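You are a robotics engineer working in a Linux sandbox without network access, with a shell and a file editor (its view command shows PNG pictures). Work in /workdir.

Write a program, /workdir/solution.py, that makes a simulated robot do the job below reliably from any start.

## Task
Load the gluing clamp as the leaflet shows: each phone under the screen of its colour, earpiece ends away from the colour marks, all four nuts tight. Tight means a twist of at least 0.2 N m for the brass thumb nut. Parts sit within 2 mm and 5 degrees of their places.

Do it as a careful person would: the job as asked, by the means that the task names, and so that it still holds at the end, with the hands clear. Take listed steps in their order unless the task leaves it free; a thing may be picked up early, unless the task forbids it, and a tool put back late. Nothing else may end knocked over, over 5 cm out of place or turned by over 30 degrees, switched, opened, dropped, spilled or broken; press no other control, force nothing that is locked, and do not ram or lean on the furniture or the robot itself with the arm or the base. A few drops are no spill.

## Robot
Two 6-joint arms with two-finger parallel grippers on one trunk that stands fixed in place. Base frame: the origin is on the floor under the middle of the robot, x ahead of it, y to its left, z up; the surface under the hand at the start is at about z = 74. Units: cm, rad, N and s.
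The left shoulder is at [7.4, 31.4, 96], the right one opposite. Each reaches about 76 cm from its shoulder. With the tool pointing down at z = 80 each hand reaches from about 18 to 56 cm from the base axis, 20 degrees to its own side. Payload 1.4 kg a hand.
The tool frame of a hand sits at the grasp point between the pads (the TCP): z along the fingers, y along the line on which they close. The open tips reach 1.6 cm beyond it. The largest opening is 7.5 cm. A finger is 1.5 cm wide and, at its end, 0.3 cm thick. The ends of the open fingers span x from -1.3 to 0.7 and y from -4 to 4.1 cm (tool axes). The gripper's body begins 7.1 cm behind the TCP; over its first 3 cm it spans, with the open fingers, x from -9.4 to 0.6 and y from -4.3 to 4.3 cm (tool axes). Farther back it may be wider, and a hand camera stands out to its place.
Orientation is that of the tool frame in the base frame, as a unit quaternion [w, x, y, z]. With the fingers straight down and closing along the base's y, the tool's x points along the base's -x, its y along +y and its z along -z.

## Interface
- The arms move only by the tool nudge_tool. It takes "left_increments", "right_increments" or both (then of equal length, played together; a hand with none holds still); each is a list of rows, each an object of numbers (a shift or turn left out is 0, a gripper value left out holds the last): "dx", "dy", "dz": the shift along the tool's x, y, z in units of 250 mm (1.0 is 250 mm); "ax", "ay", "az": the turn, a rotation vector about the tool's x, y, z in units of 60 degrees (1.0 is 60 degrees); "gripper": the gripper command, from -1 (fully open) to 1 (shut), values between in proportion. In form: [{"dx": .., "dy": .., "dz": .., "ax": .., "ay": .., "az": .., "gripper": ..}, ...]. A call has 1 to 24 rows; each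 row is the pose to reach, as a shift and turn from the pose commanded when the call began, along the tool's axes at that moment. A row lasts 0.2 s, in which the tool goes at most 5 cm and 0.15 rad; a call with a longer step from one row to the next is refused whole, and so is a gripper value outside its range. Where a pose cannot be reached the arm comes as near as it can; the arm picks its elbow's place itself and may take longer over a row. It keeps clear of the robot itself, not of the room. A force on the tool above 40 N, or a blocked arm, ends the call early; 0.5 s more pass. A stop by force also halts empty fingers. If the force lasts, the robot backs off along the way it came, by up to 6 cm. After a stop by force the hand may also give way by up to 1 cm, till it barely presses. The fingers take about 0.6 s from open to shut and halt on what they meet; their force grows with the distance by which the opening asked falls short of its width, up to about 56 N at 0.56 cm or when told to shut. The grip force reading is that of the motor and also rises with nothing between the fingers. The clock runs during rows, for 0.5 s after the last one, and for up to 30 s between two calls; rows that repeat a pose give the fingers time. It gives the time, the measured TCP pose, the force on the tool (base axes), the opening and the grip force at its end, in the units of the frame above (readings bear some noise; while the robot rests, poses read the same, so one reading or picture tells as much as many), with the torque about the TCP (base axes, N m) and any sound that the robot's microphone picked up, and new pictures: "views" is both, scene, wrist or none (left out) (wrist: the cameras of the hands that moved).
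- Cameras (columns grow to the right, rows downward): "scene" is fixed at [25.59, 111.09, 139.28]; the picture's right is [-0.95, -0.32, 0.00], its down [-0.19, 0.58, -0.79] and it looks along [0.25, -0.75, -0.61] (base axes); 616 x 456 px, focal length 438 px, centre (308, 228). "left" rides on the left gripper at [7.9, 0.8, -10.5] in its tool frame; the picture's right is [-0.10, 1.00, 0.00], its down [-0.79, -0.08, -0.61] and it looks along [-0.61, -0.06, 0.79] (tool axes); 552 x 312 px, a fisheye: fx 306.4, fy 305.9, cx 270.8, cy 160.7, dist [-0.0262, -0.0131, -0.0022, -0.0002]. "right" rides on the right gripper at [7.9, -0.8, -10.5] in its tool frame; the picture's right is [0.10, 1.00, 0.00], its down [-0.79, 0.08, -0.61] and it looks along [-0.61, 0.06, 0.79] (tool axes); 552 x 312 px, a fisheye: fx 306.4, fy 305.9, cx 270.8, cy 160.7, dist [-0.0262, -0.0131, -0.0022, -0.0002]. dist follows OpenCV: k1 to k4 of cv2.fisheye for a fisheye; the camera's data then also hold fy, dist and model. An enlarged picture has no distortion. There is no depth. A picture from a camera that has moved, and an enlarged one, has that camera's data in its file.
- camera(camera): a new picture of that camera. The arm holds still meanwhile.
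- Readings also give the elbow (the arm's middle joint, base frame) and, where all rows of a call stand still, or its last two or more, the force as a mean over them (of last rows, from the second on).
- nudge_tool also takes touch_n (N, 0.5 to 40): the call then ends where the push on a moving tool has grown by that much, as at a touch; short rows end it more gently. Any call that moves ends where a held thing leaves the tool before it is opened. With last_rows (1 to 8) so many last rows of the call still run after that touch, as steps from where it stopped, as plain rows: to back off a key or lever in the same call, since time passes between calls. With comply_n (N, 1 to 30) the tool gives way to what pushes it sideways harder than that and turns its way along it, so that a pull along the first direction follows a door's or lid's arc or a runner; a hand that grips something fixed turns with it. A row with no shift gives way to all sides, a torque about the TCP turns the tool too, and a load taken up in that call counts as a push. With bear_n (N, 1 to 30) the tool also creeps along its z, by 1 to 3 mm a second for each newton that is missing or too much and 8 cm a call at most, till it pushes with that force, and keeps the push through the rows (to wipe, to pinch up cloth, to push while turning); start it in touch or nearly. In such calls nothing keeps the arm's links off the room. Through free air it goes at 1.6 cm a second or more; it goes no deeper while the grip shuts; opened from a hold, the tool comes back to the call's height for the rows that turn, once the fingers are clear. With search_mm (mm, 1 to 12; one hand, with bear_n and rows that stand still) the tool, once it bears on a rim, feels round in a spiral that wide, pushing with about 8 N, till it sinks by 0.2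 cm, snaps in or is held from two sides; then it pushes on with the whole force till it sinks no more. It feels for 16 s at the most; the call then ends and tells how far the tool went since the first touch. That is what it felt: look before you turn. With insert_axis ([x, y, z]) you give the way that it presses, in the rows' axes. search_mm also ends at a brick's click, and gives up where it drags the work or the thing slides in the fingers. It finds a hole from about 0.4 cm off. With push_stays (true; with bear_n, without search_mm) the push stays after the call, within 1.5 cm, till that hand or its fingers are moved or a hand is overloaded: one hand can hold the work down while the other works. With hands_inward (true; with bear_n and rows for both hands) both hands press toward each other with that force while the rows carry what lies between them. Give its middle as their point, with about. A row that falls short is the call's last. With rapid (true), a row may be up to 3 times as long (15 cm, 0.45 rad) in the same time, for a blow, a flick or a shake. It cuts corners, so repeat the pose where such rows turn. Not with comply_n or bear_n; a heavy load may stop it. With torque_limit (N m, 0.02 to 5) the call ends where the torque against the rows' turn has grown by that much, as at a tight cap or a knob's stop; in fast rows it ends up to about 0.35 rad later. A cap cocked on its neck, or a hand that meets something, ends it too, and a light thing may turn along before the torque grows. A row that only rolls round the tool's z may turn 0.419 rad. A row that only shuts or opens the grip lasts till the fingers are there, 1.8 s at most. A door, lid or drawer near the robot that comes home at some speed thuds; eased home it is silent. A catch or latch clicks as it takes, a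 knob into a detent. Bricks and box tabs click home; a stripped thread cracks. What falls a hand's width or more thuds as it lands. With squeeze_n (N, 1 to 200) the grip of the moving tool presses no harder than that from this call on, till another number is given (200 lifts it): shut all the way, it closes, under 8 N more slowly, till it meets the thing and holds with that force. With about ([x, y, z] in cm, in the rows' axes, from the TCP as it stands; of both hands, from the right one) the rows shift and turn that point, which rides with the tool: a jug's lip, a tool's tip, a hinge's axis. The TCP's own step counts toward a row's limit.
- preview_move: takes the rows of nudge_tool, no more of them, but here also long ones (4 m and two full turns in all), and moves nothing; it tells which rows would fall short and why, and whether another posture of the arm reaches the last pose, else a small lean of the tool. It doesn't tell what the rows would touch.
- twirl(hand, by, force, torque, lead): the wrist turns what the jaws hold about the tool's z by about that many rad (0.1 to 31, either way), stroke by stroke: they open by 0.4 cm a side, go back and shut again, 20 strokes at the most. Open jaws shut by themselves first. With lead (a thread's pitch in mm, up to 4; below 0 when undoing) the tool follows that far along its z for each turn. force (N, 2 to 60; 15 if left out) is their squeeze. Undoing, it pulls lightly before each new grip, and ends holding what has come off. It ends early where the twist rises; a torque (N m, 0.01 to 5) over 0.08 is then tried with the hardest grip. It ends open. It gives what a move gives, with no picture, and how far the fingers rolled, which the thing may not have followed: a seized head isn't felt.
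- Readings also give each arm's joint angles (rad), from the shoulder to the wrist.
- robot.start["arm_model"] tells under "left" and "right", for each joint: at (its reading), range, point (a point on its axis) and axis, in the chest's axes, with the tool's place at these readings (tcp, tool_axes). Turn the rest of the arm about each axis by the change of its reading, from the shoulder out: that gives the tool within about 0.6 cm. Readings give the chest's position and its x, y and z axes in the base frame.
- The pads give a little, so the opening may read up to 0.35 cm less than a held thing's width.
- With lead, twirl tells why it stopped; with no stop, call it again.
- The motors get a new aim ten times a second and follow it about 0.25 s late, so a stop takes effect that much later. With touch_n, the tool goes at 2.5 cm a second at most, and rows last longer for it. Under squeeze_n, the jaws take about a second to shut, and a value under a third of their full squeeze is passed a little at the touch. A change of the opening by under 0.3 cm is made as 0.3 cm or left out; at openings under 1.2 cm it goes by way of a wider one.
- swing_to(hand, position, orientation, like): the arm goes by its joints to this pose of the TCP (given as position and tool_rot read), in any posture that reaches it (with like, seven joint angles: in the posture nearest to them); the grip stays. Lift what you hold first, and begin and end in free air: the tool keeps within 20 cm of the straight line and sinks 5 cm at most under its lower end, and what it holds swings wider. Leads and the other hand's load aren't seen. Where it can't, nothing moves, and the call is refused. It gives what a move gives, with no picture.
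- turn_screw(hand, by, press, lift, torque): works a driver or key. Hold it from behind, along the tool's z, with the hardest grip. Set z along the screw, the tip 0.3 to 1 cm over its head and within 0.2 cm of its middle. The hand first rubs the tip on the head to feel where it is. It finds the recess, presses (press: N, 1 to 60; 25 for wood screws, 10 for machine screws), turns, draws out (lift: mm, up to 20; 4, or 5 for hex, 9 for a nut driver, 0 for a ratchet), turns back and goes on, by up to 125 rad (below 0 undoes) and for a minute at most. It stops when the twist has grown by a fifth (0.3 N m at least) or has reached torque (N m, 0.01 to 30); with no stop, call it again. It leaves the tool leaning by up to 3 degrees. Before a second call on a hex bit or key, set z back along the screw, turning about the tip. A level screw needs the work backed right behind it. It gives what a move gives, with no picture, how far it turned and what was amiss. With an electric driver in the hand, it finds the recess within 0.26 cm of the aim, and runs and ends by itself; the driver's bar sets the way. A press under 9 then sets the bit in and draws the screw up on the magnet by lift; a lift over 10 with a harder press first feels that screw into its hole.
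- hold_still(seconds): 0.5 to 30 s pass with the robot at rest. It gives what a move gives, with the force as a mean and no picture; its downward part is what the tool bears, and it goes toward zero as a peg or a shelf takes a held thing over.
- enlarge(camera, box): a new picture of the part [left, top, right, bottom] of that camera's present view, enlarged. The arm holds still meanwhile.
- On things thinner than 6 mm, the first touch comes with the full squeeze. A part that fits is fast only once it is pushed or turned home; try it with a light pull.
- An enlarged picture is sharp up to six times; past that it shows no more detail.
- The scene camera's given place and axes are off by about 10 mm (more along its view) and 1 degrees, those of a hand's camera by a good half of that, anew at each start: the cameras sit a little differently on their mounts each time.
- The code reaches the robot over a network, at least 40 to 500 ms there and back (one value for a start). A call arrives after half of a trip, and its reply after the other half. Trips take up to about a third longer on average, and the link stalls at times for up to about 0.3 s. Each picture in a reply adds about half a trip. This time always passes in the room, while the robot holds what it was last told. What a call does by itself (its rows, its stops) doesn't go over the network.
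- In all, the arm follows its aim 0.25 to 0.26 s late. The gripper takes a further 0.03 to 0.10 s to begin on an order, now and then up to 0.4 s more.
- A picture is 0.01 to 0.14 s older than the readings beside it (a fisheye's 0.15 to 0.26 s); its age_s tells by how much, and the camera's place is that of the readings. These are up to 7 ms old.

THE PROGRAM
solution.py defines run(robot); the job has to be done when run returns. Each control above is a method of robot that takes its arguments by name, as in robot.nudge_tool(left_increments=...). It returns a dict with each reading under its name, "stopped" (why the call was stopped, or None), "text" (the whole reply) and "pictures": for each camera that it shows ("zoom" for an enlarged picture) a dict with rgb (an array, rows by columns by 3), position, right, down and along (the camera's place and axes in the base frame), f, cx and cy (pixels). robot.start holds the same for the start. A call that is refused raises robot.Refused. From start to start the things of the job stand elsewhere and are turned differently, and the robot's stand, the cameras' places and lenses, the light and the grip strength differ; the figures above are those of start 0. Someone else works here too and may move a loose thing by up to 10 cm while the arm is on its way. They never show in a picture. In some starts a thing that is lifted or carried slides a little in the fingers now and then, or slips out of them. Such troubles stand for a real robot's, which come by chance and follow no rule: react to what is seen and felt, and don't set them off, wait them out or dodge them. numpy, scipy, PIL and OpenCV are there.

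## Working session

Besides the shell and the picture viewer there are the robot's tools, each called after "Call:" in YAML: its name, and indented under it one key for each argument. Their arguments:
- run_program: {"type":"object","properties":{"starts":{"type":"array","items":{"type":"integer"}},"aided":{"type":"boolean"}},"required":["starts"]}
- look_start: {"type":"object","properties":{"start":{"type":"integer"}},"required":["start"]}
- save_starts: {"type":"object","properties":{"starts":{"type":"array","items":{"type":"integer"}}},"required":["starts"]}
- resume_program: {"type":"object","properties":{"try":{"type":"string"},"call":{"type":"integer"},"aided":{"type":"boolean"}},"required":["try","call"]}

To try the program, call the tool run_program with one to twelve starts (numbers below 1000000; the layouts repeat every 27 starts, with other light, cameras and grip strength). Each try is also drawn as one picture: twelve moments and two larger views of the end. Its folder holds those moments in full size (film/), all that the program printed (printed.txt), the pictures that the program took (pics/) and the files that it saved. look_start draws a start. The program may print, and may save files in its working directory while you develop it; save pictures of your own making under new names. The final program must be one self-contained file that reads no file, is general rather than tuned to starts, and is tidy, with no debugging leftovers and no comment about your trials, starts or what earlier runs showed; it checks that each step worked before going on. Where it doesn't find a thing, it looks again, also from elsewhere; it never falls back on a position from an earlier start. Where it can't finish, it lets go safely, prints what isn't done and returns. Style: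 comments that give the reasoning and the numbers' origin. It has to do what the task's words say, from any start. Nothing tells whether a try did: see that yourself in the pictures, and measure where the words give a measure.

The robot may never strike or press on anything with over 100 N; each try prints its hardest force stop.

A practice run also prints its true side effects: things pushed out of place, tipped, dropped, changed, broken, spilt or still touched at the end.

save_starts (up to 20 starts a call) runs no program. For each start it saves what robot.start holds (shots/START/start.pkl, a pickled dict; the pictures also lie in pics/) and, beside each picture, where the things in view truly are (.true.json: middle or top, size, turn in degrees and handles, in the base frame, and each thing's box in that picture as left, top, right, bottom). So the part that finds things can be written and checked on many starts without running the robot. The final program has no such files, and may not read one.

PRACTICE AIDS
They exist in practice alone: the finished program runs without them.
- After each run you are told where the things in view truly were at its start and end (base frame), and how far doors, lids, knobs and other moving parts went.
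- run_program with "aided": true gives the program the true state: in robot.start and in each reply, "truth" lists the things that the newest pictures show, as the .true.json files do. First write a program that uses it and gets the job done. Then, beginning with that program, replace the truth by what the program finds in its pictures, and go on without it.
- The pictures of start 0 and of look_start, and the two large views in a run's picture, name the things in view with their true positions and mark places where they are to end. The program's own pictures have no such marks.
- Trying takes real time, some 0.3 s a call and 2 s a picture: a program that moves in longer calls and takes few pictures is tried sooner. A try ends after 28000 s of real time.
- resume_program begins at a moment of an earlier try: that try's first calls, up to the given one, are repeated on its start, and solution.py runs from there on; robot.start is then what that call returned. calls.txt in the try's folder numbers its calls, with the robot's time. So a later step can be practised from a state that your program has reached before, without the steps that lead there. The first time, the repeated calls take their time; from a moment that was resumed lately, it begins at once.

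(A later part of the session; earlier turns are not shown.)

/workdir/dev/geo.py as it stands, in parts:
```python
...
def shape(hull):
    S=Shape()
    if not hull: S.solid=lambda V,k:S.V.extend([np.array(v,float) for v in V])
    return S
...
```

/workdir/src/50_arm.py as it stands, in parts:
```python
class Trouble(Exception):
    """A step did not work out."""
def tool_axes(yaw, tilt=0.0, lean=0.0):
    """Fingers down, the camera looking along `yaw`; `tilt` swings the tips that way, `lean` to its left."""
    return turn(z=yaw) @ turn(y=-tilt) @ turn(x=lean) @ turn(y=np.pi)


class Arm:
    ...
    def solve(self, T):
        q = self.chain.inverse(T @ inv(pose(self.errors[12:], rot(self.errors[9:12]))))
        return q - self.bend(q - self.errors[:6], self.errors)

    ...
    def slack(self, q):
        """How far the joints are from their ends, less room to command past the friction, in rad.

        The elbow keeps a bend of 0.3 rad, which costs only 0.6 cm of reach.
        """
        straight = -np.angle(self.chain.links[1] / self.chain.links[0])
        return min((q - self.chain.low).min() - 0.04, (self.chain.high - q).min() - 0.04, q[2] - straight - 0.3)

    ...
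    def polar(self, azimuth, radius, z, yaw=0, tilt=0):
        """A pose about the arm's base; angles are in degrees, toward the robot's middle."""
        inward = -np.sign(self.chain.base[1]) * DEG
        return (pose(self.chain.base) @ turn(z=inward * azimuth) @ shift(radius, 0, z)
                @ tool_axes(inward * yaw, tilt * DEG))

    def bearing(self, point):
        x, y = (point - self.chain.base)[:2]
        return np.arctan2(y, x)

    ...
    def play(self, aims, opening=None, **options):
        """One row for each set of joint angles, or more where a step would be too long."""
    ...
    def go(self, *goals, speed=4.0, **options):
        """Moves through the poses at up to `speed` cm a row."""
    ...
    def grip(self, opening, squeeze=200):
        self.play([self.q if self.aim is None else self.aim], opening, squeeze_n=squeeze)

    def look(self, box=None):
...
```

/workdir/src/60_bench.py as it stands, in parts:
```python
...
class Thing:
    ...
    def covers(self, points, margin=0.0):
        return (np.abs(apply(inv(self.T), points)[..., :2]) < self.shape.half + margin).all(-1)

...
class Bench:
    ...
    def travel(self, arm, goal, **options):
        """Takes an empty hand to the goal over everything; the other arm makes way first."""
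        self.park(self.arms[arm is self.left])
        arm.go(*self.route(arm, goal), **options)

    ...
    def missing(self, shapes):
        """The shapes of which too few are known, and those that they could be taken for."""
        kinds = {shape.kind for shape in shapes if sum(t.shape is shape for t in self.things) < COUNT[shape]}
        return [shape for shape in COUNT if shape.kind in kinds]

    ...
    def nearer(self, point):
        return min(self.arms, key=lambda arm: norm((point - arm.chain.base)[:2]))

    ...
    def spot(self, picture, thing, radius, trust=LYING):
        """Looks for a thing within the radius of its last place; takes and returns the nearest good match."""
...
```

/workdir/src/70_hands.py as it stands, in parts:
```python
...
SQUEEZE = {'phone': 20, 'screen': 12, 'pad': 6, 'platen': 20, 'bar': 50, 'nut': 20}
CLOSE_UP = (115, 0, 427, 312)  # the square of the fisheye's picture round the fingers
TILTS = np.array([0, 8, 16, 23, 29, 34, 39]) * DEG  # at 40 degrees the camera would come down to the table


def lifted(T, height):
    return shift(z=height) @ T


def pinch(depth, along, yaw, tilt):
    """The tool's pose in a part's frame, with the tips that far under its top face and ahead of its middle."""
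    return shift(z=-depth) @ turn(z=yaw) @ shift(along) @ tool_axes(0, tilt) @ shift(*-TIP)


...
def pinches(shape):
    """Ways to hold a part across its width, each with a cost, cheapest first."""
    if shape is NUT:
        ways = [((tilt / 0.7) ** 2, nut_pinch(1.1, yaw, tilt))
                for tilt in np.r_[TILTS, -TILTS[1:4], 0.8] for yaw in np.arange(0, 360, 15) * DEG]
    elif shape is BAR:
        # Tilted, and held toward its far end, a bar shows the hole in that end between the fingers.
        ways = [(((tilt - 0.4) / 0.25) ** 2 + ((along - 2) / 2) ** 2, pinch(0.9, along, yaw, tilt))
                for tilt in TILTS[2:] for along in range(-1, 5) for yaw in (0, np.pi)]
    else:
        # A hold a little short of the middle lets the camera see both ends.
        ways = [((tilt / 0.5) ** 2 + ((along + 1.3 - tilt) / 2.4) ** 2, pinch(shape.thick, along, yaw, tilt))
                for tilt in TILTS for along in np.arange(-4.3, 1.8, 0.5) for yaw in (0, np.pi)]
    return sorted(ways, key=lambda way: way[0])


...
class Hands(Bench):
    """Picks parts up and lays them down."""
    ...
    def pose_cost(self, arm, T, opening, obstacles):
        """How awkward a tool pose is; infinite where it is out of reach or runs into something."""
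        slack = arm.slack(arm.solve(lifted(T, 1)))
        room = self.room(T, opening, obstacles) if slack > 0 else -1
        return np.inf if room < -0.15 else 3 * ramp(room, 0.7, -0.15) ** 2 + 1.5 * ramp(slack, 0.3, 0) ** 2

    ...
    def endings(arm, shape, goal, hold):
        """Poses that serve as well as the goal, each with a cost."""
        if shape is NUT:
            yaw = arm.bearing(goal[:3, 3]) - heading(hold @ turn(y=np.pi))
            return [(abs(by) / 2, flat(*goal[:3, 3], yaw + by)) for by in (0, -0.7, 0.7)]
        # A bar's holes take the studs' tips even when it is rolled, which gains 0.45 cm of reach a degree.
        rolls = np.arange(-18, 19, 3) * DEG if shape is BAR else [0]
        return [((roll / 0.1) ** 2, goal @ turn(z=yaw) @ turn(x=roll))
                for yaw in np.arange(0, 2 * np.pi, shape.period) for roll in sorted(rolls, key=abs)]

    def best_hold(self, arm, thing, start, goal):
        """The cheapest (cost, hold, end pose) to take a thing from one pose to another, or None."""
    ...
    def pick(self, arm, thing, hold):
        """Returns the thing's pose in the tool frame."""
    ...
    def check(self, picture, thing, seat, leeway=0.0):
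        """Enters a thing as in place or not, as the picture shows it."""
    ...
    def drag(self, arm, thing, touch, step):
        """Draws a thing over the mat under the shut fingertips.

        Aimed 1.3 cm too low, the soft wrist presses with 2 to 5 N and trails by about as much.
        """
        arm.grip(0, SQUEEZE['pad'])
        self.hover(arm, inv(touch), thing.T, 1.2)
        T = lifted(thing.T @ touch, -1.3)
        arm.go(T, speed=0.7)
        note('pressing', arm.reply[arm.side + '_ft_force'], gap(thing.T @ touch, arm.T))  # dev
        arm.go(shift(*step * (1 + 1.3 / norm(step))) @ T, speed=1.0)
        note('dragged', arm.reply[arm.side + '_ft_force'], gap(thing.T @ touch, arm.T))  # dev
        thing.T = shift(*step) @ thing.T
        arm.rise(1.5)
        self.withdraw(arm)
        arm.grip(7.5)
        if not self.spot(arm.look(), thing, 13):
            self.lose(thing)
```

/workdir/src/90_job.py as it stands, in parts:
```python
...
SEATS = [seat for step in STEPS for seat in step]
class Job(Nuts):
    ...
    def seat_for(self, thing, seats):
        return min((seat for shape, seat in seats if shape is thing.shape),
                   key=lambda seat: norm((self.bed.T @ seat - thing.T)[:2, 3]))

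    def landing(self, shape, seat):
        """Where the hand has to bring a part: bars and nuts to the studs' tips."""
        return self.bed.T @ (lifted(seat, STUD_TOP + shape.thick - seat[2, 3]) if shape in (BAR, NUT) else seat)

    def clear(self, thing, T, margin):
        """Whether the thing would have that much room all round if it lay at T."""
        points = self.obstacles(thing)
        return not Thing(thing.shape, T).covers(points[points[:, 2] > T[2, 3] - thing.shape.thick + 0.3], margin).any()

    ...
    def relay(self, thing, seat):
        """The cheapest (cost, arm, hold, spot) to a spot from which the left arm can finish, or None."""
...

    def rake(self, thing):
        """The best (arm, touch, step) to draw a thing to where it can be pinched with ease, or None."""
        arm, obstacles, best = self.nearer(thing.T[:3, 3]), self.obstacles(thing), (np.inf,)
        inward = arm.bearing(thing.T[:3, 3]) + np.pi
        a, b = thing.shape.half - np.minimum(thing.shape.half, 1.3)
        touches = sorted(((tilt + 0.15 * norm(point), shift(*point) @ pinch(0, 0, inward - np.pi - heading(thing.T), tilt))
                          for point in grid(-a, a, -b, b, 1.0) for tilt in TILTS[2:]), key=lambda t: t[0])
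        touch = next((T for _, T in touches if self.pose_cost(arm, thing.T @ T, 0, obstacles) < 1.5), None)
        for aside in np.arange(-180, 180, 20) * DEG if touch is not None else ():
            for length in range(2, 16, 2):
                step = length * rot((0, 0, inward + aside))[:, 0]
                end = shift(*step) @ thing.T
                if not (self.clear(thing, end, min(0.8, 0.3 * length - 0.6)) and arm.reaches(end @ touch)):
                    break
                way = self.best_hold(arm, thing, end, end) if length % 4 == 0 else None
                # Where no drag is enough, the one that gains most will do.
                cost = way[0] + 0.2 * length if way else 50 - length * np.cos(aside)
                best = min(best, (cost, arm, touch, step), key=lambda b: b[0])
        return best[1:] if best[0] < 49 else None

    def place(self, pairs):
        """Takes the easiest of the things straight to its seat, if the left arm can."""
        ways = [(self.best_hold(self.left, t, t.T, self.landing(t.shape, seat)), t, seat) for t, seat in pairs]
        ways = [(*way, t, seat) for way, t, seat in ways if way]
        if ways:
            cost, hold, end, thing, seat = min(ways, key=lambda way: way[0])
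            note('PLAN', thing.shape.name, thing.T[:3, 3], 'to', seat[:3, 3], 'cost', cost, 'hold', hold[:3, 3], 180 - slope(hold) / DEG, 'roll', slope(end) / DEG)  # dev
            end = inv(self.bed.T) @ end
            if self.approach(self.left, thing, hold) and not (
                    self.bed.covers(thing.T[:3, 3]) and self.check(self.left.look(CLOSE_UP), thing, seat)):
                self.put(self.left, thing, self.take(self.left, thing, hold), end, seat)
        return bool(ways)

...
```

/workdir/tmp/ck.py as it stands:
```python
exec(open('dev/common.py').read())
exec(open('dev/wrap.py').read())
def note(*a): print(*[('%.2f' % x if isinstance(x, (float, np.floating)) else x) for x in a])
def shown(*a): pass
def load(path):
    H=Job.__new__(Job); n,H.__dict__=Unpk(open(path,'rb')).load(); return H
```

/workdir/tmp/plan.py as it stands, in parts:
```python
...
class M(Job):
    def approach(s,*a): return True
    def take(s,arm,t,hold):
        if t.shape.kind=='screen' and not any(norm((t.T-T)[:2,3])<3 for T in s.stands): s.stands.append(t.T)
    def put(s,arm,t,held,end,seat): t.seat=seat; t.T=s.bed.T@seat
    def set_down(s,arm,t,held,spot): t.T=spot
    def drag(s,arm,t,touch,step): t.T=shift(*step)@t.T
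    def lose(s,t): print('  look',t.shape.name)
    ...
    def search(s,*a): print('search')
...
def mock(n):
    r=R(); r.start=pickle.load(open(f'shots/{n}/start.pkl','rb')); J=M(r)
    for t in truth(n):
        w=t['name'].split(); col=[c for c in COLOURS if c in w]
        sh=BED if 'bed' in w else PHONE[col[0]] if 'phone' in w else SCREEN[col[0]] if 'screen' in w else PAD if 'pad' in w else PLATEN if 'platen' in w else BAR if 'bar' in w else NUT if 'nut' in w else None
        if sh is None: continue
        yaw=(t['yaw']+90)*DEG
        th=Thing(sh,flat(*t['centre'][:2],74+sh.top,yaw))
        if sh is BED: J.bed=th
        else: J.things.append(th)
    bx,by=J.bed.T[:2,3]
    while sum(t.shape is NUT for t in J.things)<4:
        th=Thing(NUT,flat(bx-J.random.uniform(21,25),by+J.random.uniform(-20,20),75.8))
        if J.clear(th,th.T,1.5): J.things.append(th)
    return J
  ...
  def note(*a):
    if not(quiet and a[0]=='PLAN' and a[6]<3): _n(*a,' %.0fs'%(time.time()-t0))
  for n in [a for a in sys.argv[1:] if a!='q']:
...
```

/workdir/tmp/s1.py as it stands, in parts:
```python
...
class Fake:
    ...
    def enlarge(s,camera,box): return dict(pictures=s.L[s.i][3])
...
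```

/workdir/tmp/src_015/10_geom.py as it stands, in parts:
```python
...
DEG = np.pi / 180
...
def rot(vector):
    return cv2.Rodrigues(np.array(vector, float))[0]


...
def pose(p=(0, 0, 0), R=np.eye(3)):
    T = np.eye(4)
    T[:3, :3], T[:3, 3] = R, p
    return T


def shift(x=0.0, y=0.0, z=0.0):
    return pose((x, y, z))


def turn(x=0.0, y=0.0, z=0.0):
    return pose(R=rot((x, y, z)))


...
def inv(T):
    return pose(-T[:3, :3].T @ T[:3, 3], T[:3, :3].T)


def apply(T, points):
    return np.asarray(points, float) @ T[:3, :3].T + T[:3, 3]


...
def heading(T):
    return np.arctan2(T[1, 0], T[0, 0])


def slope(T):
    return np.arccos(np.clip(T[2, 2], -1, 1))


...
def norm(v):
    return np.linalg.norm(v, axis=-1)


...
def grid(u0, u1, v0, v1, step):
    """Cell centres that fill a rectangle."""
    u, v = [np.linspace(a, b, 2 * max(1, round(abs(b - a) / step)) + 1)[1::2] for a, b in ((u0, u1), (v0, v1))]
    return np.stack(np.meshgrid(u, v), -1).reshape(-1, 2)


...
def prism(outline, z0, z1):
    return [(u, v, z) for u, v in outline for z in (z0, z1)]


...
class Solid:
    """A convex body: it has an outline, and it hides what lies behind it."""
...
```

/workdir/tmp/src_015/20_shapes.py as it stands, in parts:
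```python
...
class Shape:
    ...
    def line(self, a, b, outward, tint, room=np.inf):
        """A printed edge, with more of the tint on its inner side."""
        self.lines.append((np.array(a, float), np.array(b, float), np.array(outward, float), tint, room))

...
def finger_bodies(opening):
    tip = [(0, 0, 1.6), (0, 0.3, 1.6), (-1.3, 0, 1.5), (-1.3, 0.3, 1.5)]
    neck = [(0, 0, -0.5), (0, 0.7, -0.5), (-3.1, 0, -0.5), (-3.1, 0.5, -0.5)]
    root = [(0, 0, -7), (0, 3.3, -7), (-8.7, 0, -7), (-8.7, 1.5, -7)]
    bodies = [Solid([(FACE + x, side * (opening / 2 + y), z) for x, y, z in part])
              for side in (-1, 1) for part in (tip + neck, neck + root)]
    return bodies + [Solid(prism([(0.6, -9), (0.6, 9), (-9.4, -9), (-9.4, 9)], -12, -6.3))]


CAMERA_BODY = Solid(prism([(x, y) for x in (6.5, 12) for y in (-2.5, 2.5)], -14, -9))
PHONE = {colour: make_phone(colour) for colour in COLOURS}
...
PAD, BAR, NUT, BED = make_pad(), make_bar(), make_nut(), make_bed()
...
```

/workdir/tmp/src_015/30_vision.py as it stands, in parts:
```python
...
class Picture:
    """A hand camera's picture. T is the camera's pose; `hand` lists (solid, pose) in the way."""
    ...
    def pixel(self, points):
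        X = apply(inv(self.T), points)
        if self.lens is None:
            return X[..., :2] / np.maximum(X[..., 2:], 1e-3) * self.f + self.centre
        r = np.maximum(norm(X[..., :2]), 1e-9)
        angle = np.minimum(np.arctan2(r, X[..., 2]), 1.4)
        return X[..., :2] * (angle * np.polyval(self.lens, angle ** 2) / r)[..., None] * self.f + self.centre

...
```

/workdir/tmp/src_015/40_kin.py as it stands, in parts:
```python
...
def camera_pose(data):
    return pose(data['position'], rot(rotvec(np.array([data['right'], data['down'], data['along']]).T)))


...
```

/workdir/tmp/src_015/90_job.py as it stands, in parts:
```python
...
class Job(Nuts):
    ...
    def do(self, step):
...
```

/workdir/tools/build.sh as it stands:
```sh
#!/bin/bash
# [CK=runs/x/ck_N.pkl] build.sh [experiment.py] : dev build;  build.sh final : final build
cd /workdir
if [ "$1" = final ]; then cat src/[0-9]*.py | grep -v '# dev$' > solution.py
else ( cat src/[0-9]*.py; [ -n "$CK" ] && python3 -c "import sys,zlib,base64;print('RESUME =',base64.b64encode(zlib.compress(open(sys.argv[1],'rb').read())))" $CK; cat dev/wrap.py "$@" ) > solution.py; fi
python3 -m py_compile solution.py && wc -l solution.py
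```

```bash
cd /workdir; ps aux | grep plan.py | head -4; cut -c1-170 tmp/p1.txt | head -70; echo ----; cut -c1-170 tmp/p2.txt | head -40
```

```text
agent     4590  0.0  0.0   4320  2648 ?        S    01:54   0:00 grep plan.py
== start 0 [51.7 30.0] [('bar', array([39.5, 30.0]), 0), ('bar', array([34.9, 30.0]), 0)] []
RELAY left white phone [35.2 60.7 75.0] to [38.7 20.0 75.0] -90.00 cost 0.16 hold [ 1.2 -0.0  1.2] 0.00  1s
PLAN pad [53.3 69.0 75.2] to [ 0.0 -8.4  1.7] cost 3.09 hold [0.2 0.0 0.7] 39.00 roll 0.00  1s
RELAY right platen [ 54.3 -18.8  75.2] to [38.7 20.0 75.2] -90.00 cost 1.15 hold [ 2.0 -0.0  0.8] 29.00  1s
== start 1 [46.7 15.0] [('bar', array([34.5, 15.0]), 0), ('bar', array([29.9, 15.0]), 0)] []
RELAY right gold screen [ 32.1 -24.0  75.5] to [32.1 -6.0 75.5] 0.00 cost 0.00 hold [-1.2  0.0  1.5] 0.00  1s
RELAY right platen [ 46.1 -17.8  75.2] to [33.7  5.0 75.2] -90.00 cost 0.00 hold [ 1.2 -0.0  1.0] 0.00  1s
RELAY right platen [ 49.2 -30.6  75.2] to [33.7  5.0 75.2] 90.00 cost 0.00 hold [-1.2  0.0  1.0] 0.00  1s
== start 2 [56.7 20.0] [('bar', array([44.5, 20.0]), 0), ('bar', array([39.9, 20.0]), 0)] []
PLAN gold screen [ 42.1 -19.0  75.5] to [0.0 0.0 0.9] cost 3.53 hold [-3.8  0.0  1.2] 39.00 roll 0.00  0s
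  look pad
RAKE left pad [55.1 64.1 75.2] 118.00 by [-6.6 -4.6  0.0] touch [-0.1  0.7  1.6] 29.00  1s
PLAN platen [ 58.3 -10.0  75.2] to [0.0 0.0 2.5] cost 6.01 hold [-5.3  0.0  0.7] 39.00 roll 0.00  1s
RELAY right platen [ 54.9 -27.2  75.2] to [43.7 10.0 75.2] -90.00 cost 0.90 hold [ 2.2 -0.0  1.0] 16.00  1s
== start 3 [51.7 20.0] [('bar', array([39.5, 20.0]), 0), ('bar', array([34.9, 20.0]), 0)] []
RELAY right platen [ 53.4 -26.1  75.2] to [38.7 10.0 75.2] 90.00 cost 0.12 hold [-1.4  0.0  1.0] 8.00  0s
  look platen
RAKE right platen [ 60.0 -12.2  75.2] -66.00 by [-8.0  0.2  0.0] touch [-0.1 -0.6  1.7] 23.00  1s
== start 4 [56.7 20.0] [('bar', array([44.5, 20.0]), 0), ('bar', array([39.9, 20.0]), 0)] []
RELAY left white phone [36.6 48.3 75.0] to [43.7 30.0 75.0] 90.00 cost 0.11 hold [ 1.2 -0.0  1.2] 0.00  0s
RELAY left blue phone [37.0 64.2 75.0] to [43.7 30.0 75.0] -90.00 cost 0.35 hold [ 1.2 -0.0  1.2] 0.00  1s
PLAN gold screen [ 42.1 -19.0  75.5] to [0.0 0.0 0.9] cost 3.55 hold [-3.8  0.0  1.2] 39.00 roll 0.00  1s
RELAY right platen [ 65.0 -11.1  75.2] to [43.7 10.0 75.2] 90.00 cost 1.58 hold [-2.5  0.0  0.8] 29.00  1s
RELAY right platen [ 51.9 -20.8  75.2] to [43.7 10.0 75.2] 90.00 cost 0.92 hold [-2.2  0.0  1.0] 16.00  2s
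== start 5 [46.7 15.0] [('bar', array([34.5, 15.0]), 0), ('bar', array([29.9, 15.0]), 0)] []
RELAY right gold screen [ 32.1 -24.0  75.5] to [32.1 -6.0 75.5] 0.00 cost 0.00 hold [-1.2  0.0  1.5] 0.00  1s
RELAY right platen [ 53.4 -19.2  75.2] to [33.7  5.0 75.2] -90.00 cost 0.05 hold [ 1.7 -0.0  1.0] 0.00  1s
RELAY right platen [ 48.2 -31.6  75.2] to [33.7  5.0 75.2] 90.00 cost 0.00 hold [-1.2  0.0  1.0] 0.00  1s
== start 6 [56.7 15.0] [('bar', array([44.5, 15.0]), 0), ('bar', array([39.9, 15.0]), 0)] []
RELAY left blue phone [44.0 59.7 75.0] to [43.7 25.0 75.0] -90.00 cost 0.95 hold [ 1.2 -0.0  1.2] 0.00  1s
RELAY right gold screen [ 42.1 -24.0  75.5] to [42.1 -6.0 75.5] 0.00 cost 0.32 hold [-1.2  0.0  1.5] 0.00  1s
  look pad
RAKE left pad [57.5 58.8 75.2] -74.00 by [-5.2 -6.1  0.0] touch [ 0.2 -0.7  1.6] 29.00  2s
PLAN platen [58.3 -6.0 75.2] to [0.0 8.4 2.5] cost 3.36 hold [-4.7  0.0  0.8] 34.00 roll 0.00  3s
RELAY right platen [ 64.8 -14.4  75.2] to [43.7  5.0 75.2] -90.00 cost 1.39 hold [ 2.0 -0.0  0.8] 29.00  3s
  look platen
RAKE right platen [ 62.3 -29.4  75.2] 86.00 by [-6.2  5.1  0.0] touch [-0.0  0.6  1.7] 23.00  4s
RELAY right platen [ 56.1 -24.3  75.2] to [43.7  5.0 75.2] 90.00 cost 0.74 hold [-1.4  0.0  1.0] 8.00  4s
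----
== start 7 [51.7 20.0] [('bar', array([39.5, 20.0]), 0), ('bar', array([34.9, 20.0]), 0)] []
RELAY left blue phone [36.8 64.0 75.0] to [38.7 30.0 75.0] -90.00 cost 0.35 hold [ 1.2 -0.0  1.2] 0.00  1s
  look pad
RAKE left pad [55.4 61.7 75.2] 144.00 by [-6.7 -4.3  0.0] touch [0.3 0.7 1.6] 29.00  2s
RELAY right platen [ 48.1 -12.0  75.2] to [38.7 10.0 75.2] -90.00 cost 0.12 hold [ 1.4 -0.0  1.0] 8.00  2s
RELAY right platen [ 57.2 -25.7  75.2] to [38.7 10.0 75.2] -90.00 cost 0.20 hold [ 1.4 -0.0  1.0] 8.00  2s
== start 8 [56.7 25.0] [('bar', array([44.5, 25.0]), 0), ('bar', array([39.9, 25.0]), 0)] []
RELAY left blue phone [44.0 69.3 75.0] to [43.7 35.0 75.0] -90.00 cost 0.72 hold [ 1.7 -0.0  1.2] 16.00  0s
PLAN pad [58.3 64.0 75.2] to [ 0.0 -8.4  1.7] cost 3.12 hold [-4.2  0.0  0.8] 34.00 roll 0.00  1s
RELAY right platen [ 52.7 -18.8  75.2] to [43.7 15.0 75.2] -90.00 cost 1.40 hold [ 2.0 -0.0  0.8] 29.00  1s
== start 9 [51.7 30.0] [('bar', array([39.5, 30.0]), 0), ('bar', array([34.9, 30.0]), 0)] []
  look pad
Trying again: no hold is found for the pad
TROUBLE no hold is found for the pad  0s
FAILED
== start 10 [51.7 25.0] [('bar', array([39.5, 25.0]), 0), ('bar', array([34.9, 25.0]), 0)] []
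RELAY left blue phone [46.9 69.6 75.0] to [38.7 35.0 75.0] -90.00 cost 1.31 hold [ 2.4 -0.0  1.1] 23.00  0s
PLAN pad [57.9 65.0 75.2] to [ 0.0 -8.4  1.7] cost 4.56 hold [ 4.8 -0.0  0.7] 39.00 roll 0.00  1s
RELAY right platen [ 54.6 -17.1  75.2] to [38.7 15.0 75.2] -90.00 cost 0.65 hold [ 1.4 -0.0  0.9] 23.00  1s
== start 11 [51.7 30.0] [('bar', array([39.5, 30.0]), 0), ('bar', array([34.9, 30.0]), 0)] []
RELAY left gold phone [34.8 53.0 75.0] to [38.7 20.0 75.0] -90.00 cost 0.05 hold [ 1.2 -0.0  1.2] 0.00  0s
RELAY left white phone [39.3 61.6 75.0] to [38.7 20.0 75.0] -90.00 cost 0.16 hold [ 1.2 -0.0  1.2] 0.00  1s
RELAY right platen [ 53.8 -18.4  75.2] to [38.7 20.0 75.2] -90.00 cost 1.15 hold [ 2.0 -0.0  0.8] 29.00  1s
== start 12 [61.7 15.0] [('bar', array([49.5, 15.0]), 0), ('bar', array([44.9, 15.0]), 0)] []
PLAN blue screen [ 47.1 -15.0  75.5] to [ 0.0 -8.4  0.9] cost 4.30 hold [-4.8  0.0  1.2] 39.00 roll 0.00  0s
RELAY right gold screen [ 47.1 -24.0  75.5] to [47.1 -6.0 75.5] 0.00 cost 0.67 hold [-1.2  0.0  1.5] 0.00  1s
  look pad
RAKE left pad [65.8 59.9 75.2] -41.00 by [-10.7  -5.4   0.0] touch [-2.3 -1.8  1.5] 39.00  2s
RELAY right platen [63.3 -6.0 75.2] to [48.7  5.0 75.2] 90.00 cost 2.32 hold [-2.7  0.0  0.8] 34.00  2s
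RELAY right platen [ 66.1 -14.4  75.2] to [48.7  5.0 75.2] -90.00 cost 2.09 hold [ 1.7 -0.0  0.8] 34.00  3s
RELAY right platen [ 54.4 -31.9  75.2] to [48.7  5.0 75.2] 90.00 cost 2.20 hold [-1.4  0.0  0.9] 23.00  3s
PLAN bar [44.9 15.0 75.4] to [3.6 0.0 3.5] cost 11.76 hold [1.1 0.0 0.7] 34.00 roll 18.00  3s
  look nut
  look nut
  look nut
RAKE right nut [40.6 -0.0 75.8] 0.00 by [-2.1  3.4  0.0] touch [-0.3 -0.2  1.8] 16.00  30s
RAKE left nut [38.5  3.4 75.8] 0.00 by [ 3.1 -2.5  0.0] touch [-0.3  0.2  1.8] 16.00  38s
RAKE left nut [41.6  0.9 75.8] 0.00 by [3.0 2.6 0.0] touch [-0.3  0.2  1.8] 16.00  46s
RAKE left nut [44.7  3.5 75.8] 0.00 by [1.7 3.6 0.0] touch [-0.3  0.2  1.8] 16.00  53s
RAKE left nut [46.3  7.1 75.8] 0.00 by [1.3 3.8 0.0] touch [-0.3  0.2  1.8] 16.00  61s
```

```bash
cd /workdir; sed -i "s/yaw=(t\['yaw'\]+90)\*DEG/yaw=(t['yaw']+90+90*(sh is BAR))*DEG/" tmp/plan.py; cat > tmp/p9.py <<'E'
import sys; sys.argv=sys.argv[:1]; __name__='x'
exec(open('tmp/plan.py').read())
for n in range(14):
    J=mock(n)
    print(n,J.bed.T[:2,3],[(t.shape.kind,apply(inv(J.bed.T),t.T[:3,3])[:2],round(heading(t.T)/DEG),round(norm((t.T[:3,3]-J.nearer(t.T[:3,3]).chain.base)[:2]),1)) for t in J.things if t.shape is PAD])
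J=mock(9); L=J.left
for tilt in (34,39,42,45,50):
  for z in (74,75.2,76.2):
    r=max(r for r in np.arange(50,75,.1) if L.slack(L.solve(shift(6+r,30,z)@pinch(0,0,0,tilt*DEG)))>0)
    T=shift(6+r,30,z)@pinch(0,0,0,tilt*DEG)
    print(tilt,z,'tip r %.1f'%r,'camera low %.1f'%(apply(T,CAMERA_BODY.vertices)[:,2].min()),(L.solve(T)/DEG))
print(L.chain.low/DEG,L.chain.high/DEG)
E
python3 tmp/p9.py | sed 's/array//g;s/np.float64//g'
```

```text
0 [51.7 30.0] [('pad', ([ 1.6, 39.0]), 0, (61.3)), ('pad', ([-2.3, 29.3]), -12, (52.4)), ('pad', ([ 1.6, 21.0]), 0, (51.7))]
1 [46.7 15.0] [('pad', ([ 1.6, 45.5]), 124, (52.2)), ('pad', ([ 6.4, 34.2]), 9, (50.9)), ('pad', ([ 1.2, 24.7]), 23, (43.0))]
2 [56.7 20.0] [('pad', ([-1.6, 44.1]), 118, (59.8)), ('pad', ([ 1.6, 30.0]), 0, (56.0)), ('pad', ([ 1.6, 21.0]), 0, (53.4))]
3 [51.7 20.0] [('pad', ([ 1.6, 41.9]), -159, (57.0)), ('pad', ([ 1.6, 30.0]), 0, (51.3)), ('pad', ([ 1.6, 21.0]), 0, (48.6))]
4 [56.7 20.0] [('pad', ([ 1.6, 39.0]), 0, (59.8)), ('pad', ([ 1.6, 30.0]), 0, (56.0)), ('pad', ([ 1.6, 21.0]), 0, (53.5))]
5 [46.7 15.0] [('pad', ([ 1.8, 44.5]), 135, (51.7)), ('pad', ([ 1.6, 30.0]), 0, (44.9)), ('pad', ([ 1.6, 21.0]), 0, (42.7))]
6 [56.7 15.0] [('pad', ([ 0.8, 43.8]), -74, (59.0)), ('pad', ([ 1.6, 30.0]), 0, (54.4)), ('pad', ([ 1.6, 21.0]), 0, (52.6))]
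7 [51.7 20.0] [('pad', ([ 3.7, 41.7]), 144, (58.7)), ('pad', ([ 1.6, 30.0]), 0, (51.4)), ('pad', ([ 1.6, 21.0]), 0, (48.6))]
8 [56.7 25.0] [('pad', ([ 1.6, 39.0]), 0, (62.4)), ('pad', ([ 1.6, 30.0]), 0, (58.0)), ('pad', ([ 1.6, 21.0]), 0, (54.7))]
9 [51.7 30.0] [('pad', ([ 7.0, 42.4]), 130, (67.6)), ('pad', ([ 1.6, 30.0]), 0, (56.0)), ('pad', ([ 1.6, 21.0]), 0, (51.7))]
10 [51.7 25.0] [('pad', ([ 6.2, 40.0]), -97, (62.6)), ('pad', ([ 1.6, 30.0]), 0, (53.5)), ('pad', ([ 1.6, 21.0]), 0, (49.9))]
11 [51.7 30.0] [('pad', ([-4.5, 42.8]), 58, (59.4)), ('pad', ([ 1.6, 30.0]), 0, (56.0)), ('pad', ([ 1.6, 21.0]), 0, (51.8))]
12 [61.7 15.0] [('pad', ([ 4.1, 44.9]), -41, (66.9)), ('pad', ([ 1.6, 30.0]), 0, (59.2)), ('pad', ([ 1.6, 21.0]), 0, (57.6))]
13 [56.7 25.0] [('pad', ([ 2.6, 42.2]), 127, (65.0)), ('pad', ([ 1.6, 30.0]), 0, (58.0)), ('pad', ([ 1.6, 21.0]), 0, (54.7))]
34 74 tip r 63.6 camera low 76.3 [ 0.0 78.8 32.2 35.0 90.0  0.0]
34 75.2 tip r 63.6 camera low 77.5 [ 0.0 77.9 31.3 36.8 90.0  0.0]
34 76.2 tip r 63.5 camera low 78.5 [ 0.0 76.6 31.7 37.7 90.0  0.0]
39 74 tip r 65.7 camera low 74.9 [ 0.0 80.1 31.8 29.0 90.0  0.0]
39 75.2 tip r 65.7 camera low 76.1 [ 0.0 79.0 31.3 30.7 90.0  0.0]
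39 76.2 tip r 65.6 camera low 77.1 [ 0.0 77.6 32.0 31.4 90.0  0.0]
42 74 tip r 66.9 camera low 74.1 [ 0.0 81.0 31.7 25.3 90.0  0.0]
42 75.2 tip r 66.9 camera low 75.3 [ 0.0 79.8 31.4 26.8 90.0  0.0]
42 76.2 tip r 66.8 camera low 76.3 [ 0.0 78.2 32.3 27.5 90.0  0.0]
45 74 tip r 68.0 camera low 73.3 [ 0.0 81.5 32.3 21.2 90.0  0.0]
45 75.2 tip r 68.0 camera low 74.5 [ 0.0 80.2 32.3 22.5 90.0  0.0]
45 76.2 tip r 68.0 camera low 75.5 [ 0.0 79.2 32.0 23.8 90.0  0.0]
50 74 tip r 69.8 camera low 71.9 [ 0.0 83.2 32.0 14.7 90.0  0.0]
50 75.2 tip r 69.9 camera low 73.1 [ 0.0 82.4 31.0 16.6 90.0  0.0]
50 76.2 tip r 69.9 camera low 74.1 [ 0.0 81.2 31.1 17.7 90.0  0.0]
[-148.0  -88.0    2.0  -88.0    2.0 -118.0] [173.0 118.0 175.0  88.0 178.0 118.0]
```

```bash
cd /workdir; cat > dev/x7.py <<'E'
def experiment(robot):
    H = Hands(robot); L = H.left
    S = Picture(robot.start['pictures']['scene'], camera_pose(robot.start['pictures']['scene']))
    eye = S.T[:3, 3]
    for k, dy in enumerate((90, 0)):
        p = L.polar(-35, 40, 92)[:3, 3]; b = np.arctan2(*(eye - p)[1::-1])
        L.go(pose(p) @ tool_axes(b - dy * DEG), opening=0.0 if k else 7.5)
        c = S.pixel(apply(L.T, (0, 0, -9))); r = robot.enlarge(camera='scene', box=[int(v) for v in (c[0] - 85, c[1] - 70, c[0] + 85, c[1] + 70)])
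        d = r['pictures']['zoom']; Z = Picture(d, camera_pose(d)); im = np.array(Z.rgb)
        cv2.imwrite(f'raw{k}.png', im[..., ::-1])
        for body in [CAMERA_BODY] + finger_bodies(7.5 - 7.5 * k):
            for a, b_, _, _ in body.edges:
                u, v = Z.pixel(apply(L.T, body.vertices[[a, b_]])).astype(int); cv2.line(im, tuple(map(int, u)), tuple(map(int, v)), (255, 0, 255), 1)
        cv2.imwrite(f'hand{k}.png', im[..., ::-1])
E
tools/build.sh dev/x7.py
```

```text
1811 solution.py
```

Call:
run_program:
  starts: [0]

```text
start 0: the program ran to its end; ended at 10 s after 5 calls; force stops 0; side effects: none; picture: runs/017_start0/film.png
truly, at the start (base frame, cm): gluing clamp bed middle [51.7, 30.0, 77.6], turned -90.0 degrees; open white phone middle [35.2, 60.7, 74.8], turned 94.0 degrees; white replacement screen middle [37.1, 9.0, 75.4], turned -90.0 degrees; orange foam pad middle [53.3, 69.0, 74.8], turned -90.0 degrees; black platen middle [53.3, 9.0, 74.8], turned -90.0 degrees; open gold phone middle [37.1, 51.0, 74.8], turned -90.0 degrees; gold replacement screen middle [37.1, -9.0, 75.4], turned -90.0 degrees; orange foam pad middle [49.4, 59.3, 74.8], turned -102.0 degrees; black platen middle [59.9, -4.4, 74.8], turned 83.0 degrees; open blue phone middle [35.8, 73.0, 74.8], turned -110.0 degrees; blue replacement screen middle [37.1, 0.0, 75.4], turned -90.0 degrees; orange foam pad middle [53.3, 51.0, 74.8], turned -90.0 degrees; black platen middle [54.3, -18.8, 74.6], turned 160.0 degrees; red clamp bar middle [39.5, 30.0, 74.9], turned -90.0 degrees; red clamp bar middle [34.9, 30.0, 74.9], turned -90.0 degrees; brass thumb nut middle [28.2, 40.0, 75.1], turned -109.0 degrees
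truly, at the end (base frame, cm): gluing clamp bed middle [51.7, 30.0, 77.6], turned -90.0 degrees; open white phone middle [35.2, 60.7, 74.8], turned 94.0 degrees; white replacement screen middle [37.1, 9.0, 75.4], turned -90.0 degrees; orange foam pad middle [53.3, 69.0, 74.8], turned -90.0 degrees; black platen middle [53.3, 9.0, 74.8], turned -90.0 degrees; open gold phone middle [37.1, 51.0, 74.8], turned -90.0 degrees; gold replacement screen middle [37.1, -9.0, 75.4], turned -90.0 degrees; orange foam pad middle [49.4, 59.3, 74.8], turned -102.0 degrees; black platen middle [59.9, -4.4, 74.8], turned 83.0 degrees; open blue phone middle [35.8, 73.0, 74.8], turned -110.0 degrees; blue replacement screen middle [37.1, 0.0, 75.4], turned -90.0 degrees; orange foam pad middle [53.3, 51.0, 74.8], turned -90.0 degrees; black platen middle [54.3, -18.8, 74.6], turned 160.0 degrees; red clamp bar middle [39.5, 30.0, 74.9], turned -90.0 degrees; red clamp bar middle [34.9, 30.0, 74.9], turned -90.0 degrees; brass thumb nut middle [28.2, 40.0, 75.1], turned -109.0 degrees
```

```bash
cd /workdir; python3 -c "
import cv2,numpy as np
r='runs/017_start0/'
cv2.imwrite('tmp/a.png',np.vstack([np.hstack([cv2.imread(r+f'{n}{k}.png') for n in('raw','hand')]) for k in (0,1)]))"
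```

```text
(no output)
```

View /workdir/tmp/a.png

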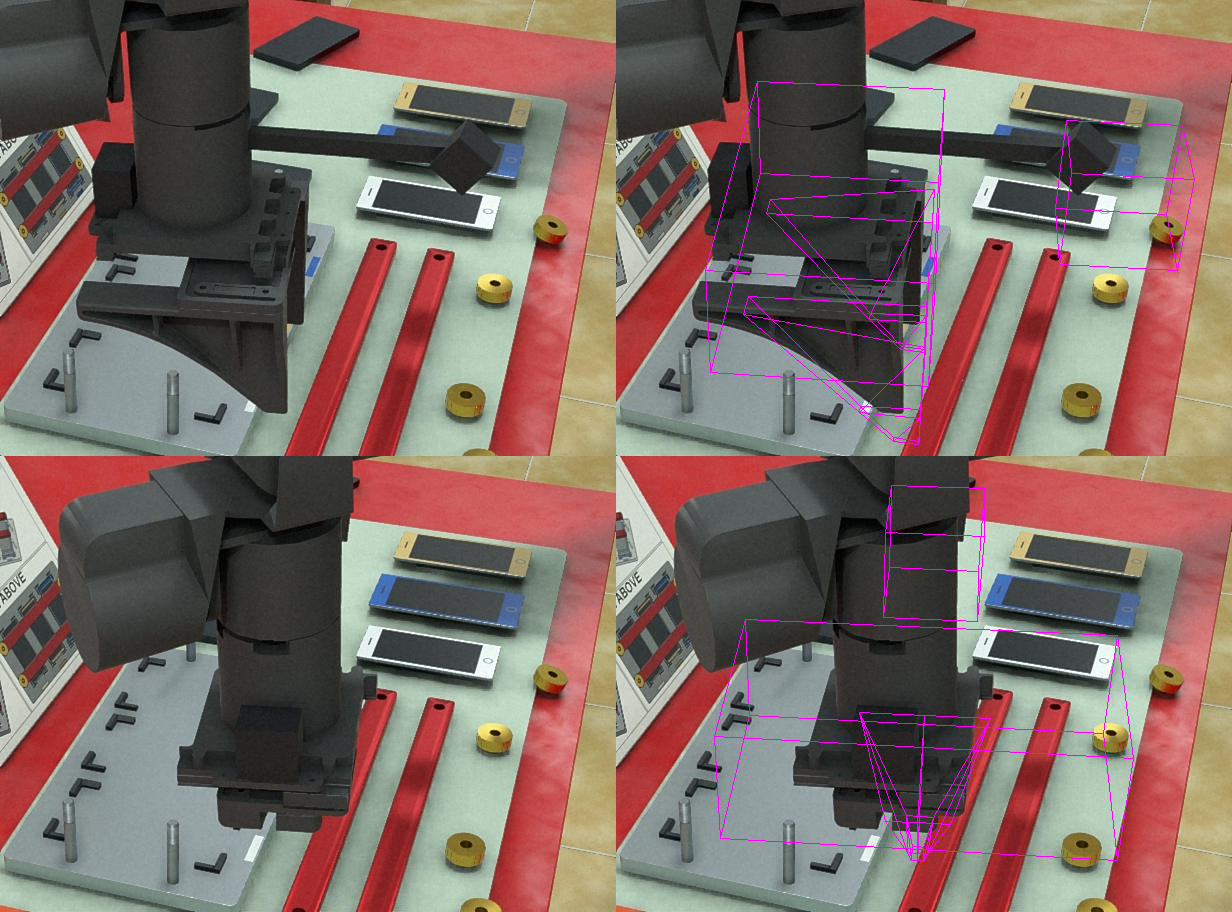

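```bash
cd /workdir; cat > tools/ed.py <<'E'
def P(n):
    import glob
    return glob.glob(f'/workdir/src/{n}*.py')[0] if isinstance(n,int) else n
def sub(path, old, new):
    path=P(path); s=open(path).read(); assert s.count(old)==1,(path,old[:60],s.count(old)); open(path,'w').write(s.replace(old,new))
def cut(path, a, b, new):
    path=P(path); s=open(path).read(); assert s.count(a)==1,(path,a[:60],s.count(a)); i=s.index(a); j=s.index(b,i) if b else len(s); open(path,'w').write(s[:i]+new+s[j:])
E
python3 - <<'E'
import sys; sys.path.insert(0,'tools'); from ed import *
sub(20,"[(0.6, -9), (0.6, 9), (-9.4, -9), (-9.4, 9)], -12, -6.3)","[(x, y) for x in (0.6, -9.4) for y in (-4.6, 4.6)], -12, -6.3)")
sub(20,"CAMERA_BODY = Solid(prism([(x, y) for x in (6.5, 12) for y in (-2.5, 2.5)], -14, -9))",
"""# The camera is a cube of 2.3 cm on a strut; 0.4 cm is added for its mount's play.
CAMERA_BODY = Solid([(x, y, z) for x, z in ((8.9, -9.3), (10.8, -11.7), (8.4, -13.6), (0, -13.6), (0, -11.5))
                     for y in (-2.4, 2.4)])""")
sub(70,"TILTS = np.array([0, 8, 16, 23, 29, 34, 39]) * DEG  # at 40 degrees the camera would come down to the table",
"""TILTS = np.array([0, 8, 16, 23, 29, 34, 39]) * DEG  # beyond these the camera sees a flat part almost edge on
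STEEP_TILTS = np.r_[TILTS, 43 * DEG, 47 * DEG]  # at 53 degrees it would be as low as the fingertips""")
sub(70,"np.r_[TILTS, -TILTS[1:4], 0.8]","np.r_[STEEP_TILTS, -TILTS[1:4]]")
sub(70,"""        return [((roll / 0.1) ** 2, goal @ turn(z=yaw) @ turn(x=roll))
""","""        mouth = shift(z=-0.75)
        return [((roll / 0.1) ** 2, goal @ turn(z=yaw) @ mouth @ turn(x=roll) @ inv(mouth))
""")
sub(70,"np.arange(-18, 19, 3) * DEG","np.arange(-20, 21, 2) * DEG")
sub(70,"        arm.grip(0, SQUEEZE['pad'])\n","        arm.grip(0, SQUEEZE['pad'])\n        self.travel(arm, lifted(thing.T @ touch, 3))\n")
cut(90,"    def rake(self","    def place(",'''    def rake(self, thing):
        """The best (arm, touch, step) to draw a thing to where it can be pinched with ease, or None."""
        arm, obstacles, best = self.nearer(thing.T[:3, 3]), self.obstacles(thing), (np.inf,)
        outward = arm.bearing(thing.T[:3, 3])
        a, b = thing.shape.half - np.minimum(thing.shape.half, 1.0)
        # Near the middle it turns least under the fingers.
        touches = [(tilt / 0.25) ** 2 / 4 + 0.3 * norm(point) for point in grid(-a, a, -b, b, 0.7) for tilt in STEEP_TILTS[2:]], [
            shift(*point) @ pinch(0, 0, outward - heading(thing.T), tilt)
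            for point in grid(-a, a, -b, b, 0.7) for tilt in STEEP_TILTS[2:]]
        cost, touch = min(((cost + self.pose_cost(arm, thing.T @ T, 0, obstacles), T) for cost, T in zip(*touches)),
                          key=lambda t: t[0])
        for aside in np.arange(-180, 180, 20) * DEG if cost < np.inf else ():
            for length in range(2, 17, 2):
                step = -length * rot((0, 0, outward + aside))[:, 0]
                end = shift(*step) @ thing.T
                if not (self.clear(thing, end, min(0.8, 0.3 * length - 0.6))
                        and self.pose_cost(arm, end @ touch, 0, obstacles) < np.inf):
                    break
                way = self.best_hold(arm, thing, end, end) if length % 4 == 0 else None
                # Where no drag is enough, the one that gains most will do.
                cost = way[0] + 0.2 * length if way else 50 - length * np.cos(aside)
                best = min(best, (cost, arm, touch, step), key=lambda b: b[0])
        return best[1:] if best[0] < 49 else None

''')
cut(90,"    def place(","    def take(",'''    def place(self, thing, seat, hold, end):
        note('PLAN', thing.shape.name, thing.T[:3, 3], 'to', seat[:3, 3], 'hold', hold[:3, 3], 180 - slope(hold) / DEG, 'roll', slope(end) / DEG)  # dev
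        end = inv(self.bed.T) @ end
        # A close look may show that a thing on the bed is in its place after all.
        if self.approach(self.left, thing, hold) and not (
                self.bed.covers(thing.T[:3, 3]) and self.check(self.left.look(CLOSE_UP), thing, seat)):
            self.put(self.left, thing, self.take(self.left, thing, hold), end, seat)

    def move(self, thing, arm, hold, spot):
        note('RELAY', arm.side, thing.shape.name, thing.T[:3, 3], 'to', spot[:3, 3], heading(spot) / DEG, 'hold', hold[:3, 3], 180 - slope(hold) / DEG)  # dev
        if self.approach(arm, thing, hold):
            self.set_down(arm, thing, self.take(arm, thing, hold), spot)

    def draw(self, thing, arm, touch, step):
        note('RAKE', arm.side, thing.shape.name, thing.T[:3, 3], heading(thing.T) / DEG, 'by', step, 'touch', touch[:3, 3], 180 - slope(touch) / DEG)  # dev
        if self.approach(arm, thing, pinch(0, -3, arm.bearing(thing.T[:3, 3]) - heading(thing.T), TILTS[3])):
            self.drag(arm, thing, touch, step)

    def next_things(self, free):
        """The things to deal with next, each with its seat, nearest first."""
        loose = [t for t in self.things if t.seat is None]
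        wanted = [t for t in loose if any(t.shape is shape for shape, _ in free)]
        # What lies loose on the bed is in the way, and goes first, from the top down.
        stray = max((t for t in loose if self.bed.covers(t.T[:3, 3])), key=lambda t: t.T[2, 3], default=None)
        if stray:
            return [(stray, self.seat_for(stray, free if stray in wanted else SEATS))]
        return [(t, next(seat for shape, seat in free if shape is t.shape))
                for t in sorted(wanted, key=lambda t: norm((t.T - self.bed.T)[:2, 3]))]

    def advance(self, free):
        """Brings one thing to its seat, or else nearer to it."""
        shapes, pairs = [shape for shape, _ in free], self.next_things(free)
        ways = [(self.best_hold(self.left, t, t.T, self.landing(t.shape, seat)), t, seat)
                for t, seat in pairs if t.shape in shapes]
        direct = min(((way[0], t, seat, *way[1:]) for way, t, seat in ways if way), key=cost_of, default=(np.inf,))
        note('direct cost', direct[0])  # dev
        # An awkward hold is riskier than a second pick.
        for thing, seat in pairs if direct[0] > 2.5 else ():
            way = self.relay(thing, seat)
            if way and way[0] < direct[0] - 1:
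                return self.move(thing, *way[1:])
        if direct[0] < np.inf:
            return self.place(*direct[1:])
        if self.missing(shapes):
            self.search(shapes)
            if self.missing(shapes):
                raise Trouble(f'a {shapes[0].kind} is not found')
            return
        for thing, seat in pairs:
            if not thing.followed:
                # From afar it may have been seen wrongly.
                thing.followed = True
                return self.lose(thing)
            way = not self.bed.covers(thing.T[:3, 3]) and self.rake(thing)
            if way:
                return self.draw(thing, *way)
            thing.followed = False
        raise Trouble(f'no hold is found for the {pairs[0][0].shape.name}')

''')
sub(90,"key=lambda t: t[0])","key=cost_of)")
sub(90,"key=lambda b: b[0])","key=cost_of)")
sub(70,"def lifted(T, height):",'''def cost_of(way):
    return way[0]


def lifted(T, height):''')
sub(70,"key=lambda way: way[0])","key=cost_of)")
E
sed -i "s/if not(quiet and a\[0\]=='PLAN' and a\[6\]<3): _n/if not(quiet and (a[0]=='PLAN' and a[8]<30 and a[10]<3 or a[0]=='direct cost')): _n/" tmp/plan.py
(timeout 300 python3 tmp/plan.py q 2 6 9 > tmp/p1.txt 2>&1 & timeout 300 python3 tmp/plan.py q 12 13 1 > tmp/p2.txt 2>&1; wait); cut -c1-170 tmp/p1.txt tmp/p2.txt | head -90
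```

```text
== start 2 [56.7 20.0] [('bar', array([44.5, 20.0]), 90), ('bar', array([39.9, 20.0]), 90)] []
Traceback (most recent call last):
  File "/workdir/tmp/plan.py", line 43, in <module>
    try: J.load_bed()
         ~~~~~~~~~~^^
  File "/workdir/src/90_job.py", line 211, in load_bed
    self.advance(free)
    ~~~~~~~~~~~~^^^^^^
  File "/workdir/src/90_job.py", line 139, in advance
    return self.place(*direct[1:])
           ~~~~~~~~~~^^^^^^^^^^^^^
  File "/workdir/src/90_job.py", line 98, in place
    note('PLAN', thing.shape.name, thing.T[:3, 3], 'to', seat[:3, 3], 'hold', hold[:3, 3], 180 - slope(hold) / DEG, 'roll', slope(end) / DEG)  # dev
    ~~~~^^^^^^^^^^^^^^^^^^^^^^^^^^^^^^^^^^^^^^^^^^^^^^^^^^^^^^^^^^^^^^^^^^^^^^^^^^^^^^^^^^^^^^^^^^^^^^^^^^^^^^^^^^^^^^^^^^^^^^^^^^^^^^^^^^^^^
  File "/workdir/tmp/plan.py", line 40, in note
    if not(quiet and (a[0]=='PLAN' and a[8]<30 and a[10]<3 or a[0]=='direct cost')): _n(*a,' %.0fs'%(time.time()-t0))
                                       ^^^^^^^
TypeError: '<' not supported between instances of 'str' and 'int'
== start 12 [61.7 15.0] [('bar', array([49.5, 15.0]), 90), ('bar', array([44.9, 15.0]), 90)] []
Traceback (most recent call last):
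  File "/workdir/tmp/plan.py", line 43, in <module>
    try: J.load_bed()
         ~~~~~~~~~~^^
  File "/workdir/src/90_job.py", line 211, in load_bed
    self.advance(free)
    ~~~~~~~~~~~~^^^^^^
  File "/workdir/src/90_job.py", line 139, in advance
    return self.place(*direct[1:])
           ~~~~~~~~~~^^^^^^^^^^^^^
  File "/workdir/src/90_job.py", line 98, in place
    note('PLAN', thing.shape.name, thing.T[:3, 3], 'to', seat[:3, 3], 'hold', hold[:3, 3], 180 - slope(hold) / DEG, 'roll', slope(end) / DEG)  # dev
    ~~~~^^^^^^^^^^^^^^^^^^^^^^^^^^^^^^^^^^^^^^^^^^^^^^^^^^^^^^^^^^^^^^^^^^^^^^^^^^^^^^^^^^^^^^^^^^^^^^^^^^^^^^^^^^^^^^^^^^^^^^^^^^^^^^^^^^^^^
  File "/workdir/tmp/plan.py", line 40, in note
    if not(quiet and (a[0]=='PLAN' and a[8]<30 and a[10]<3 or a[0]=='direct cost')): _n(*a,' %.0fs'%(time.time()-t0))
                                       ^^^^^^^
TypeError: '<' not supported between instances of 'str' and 'int'
```

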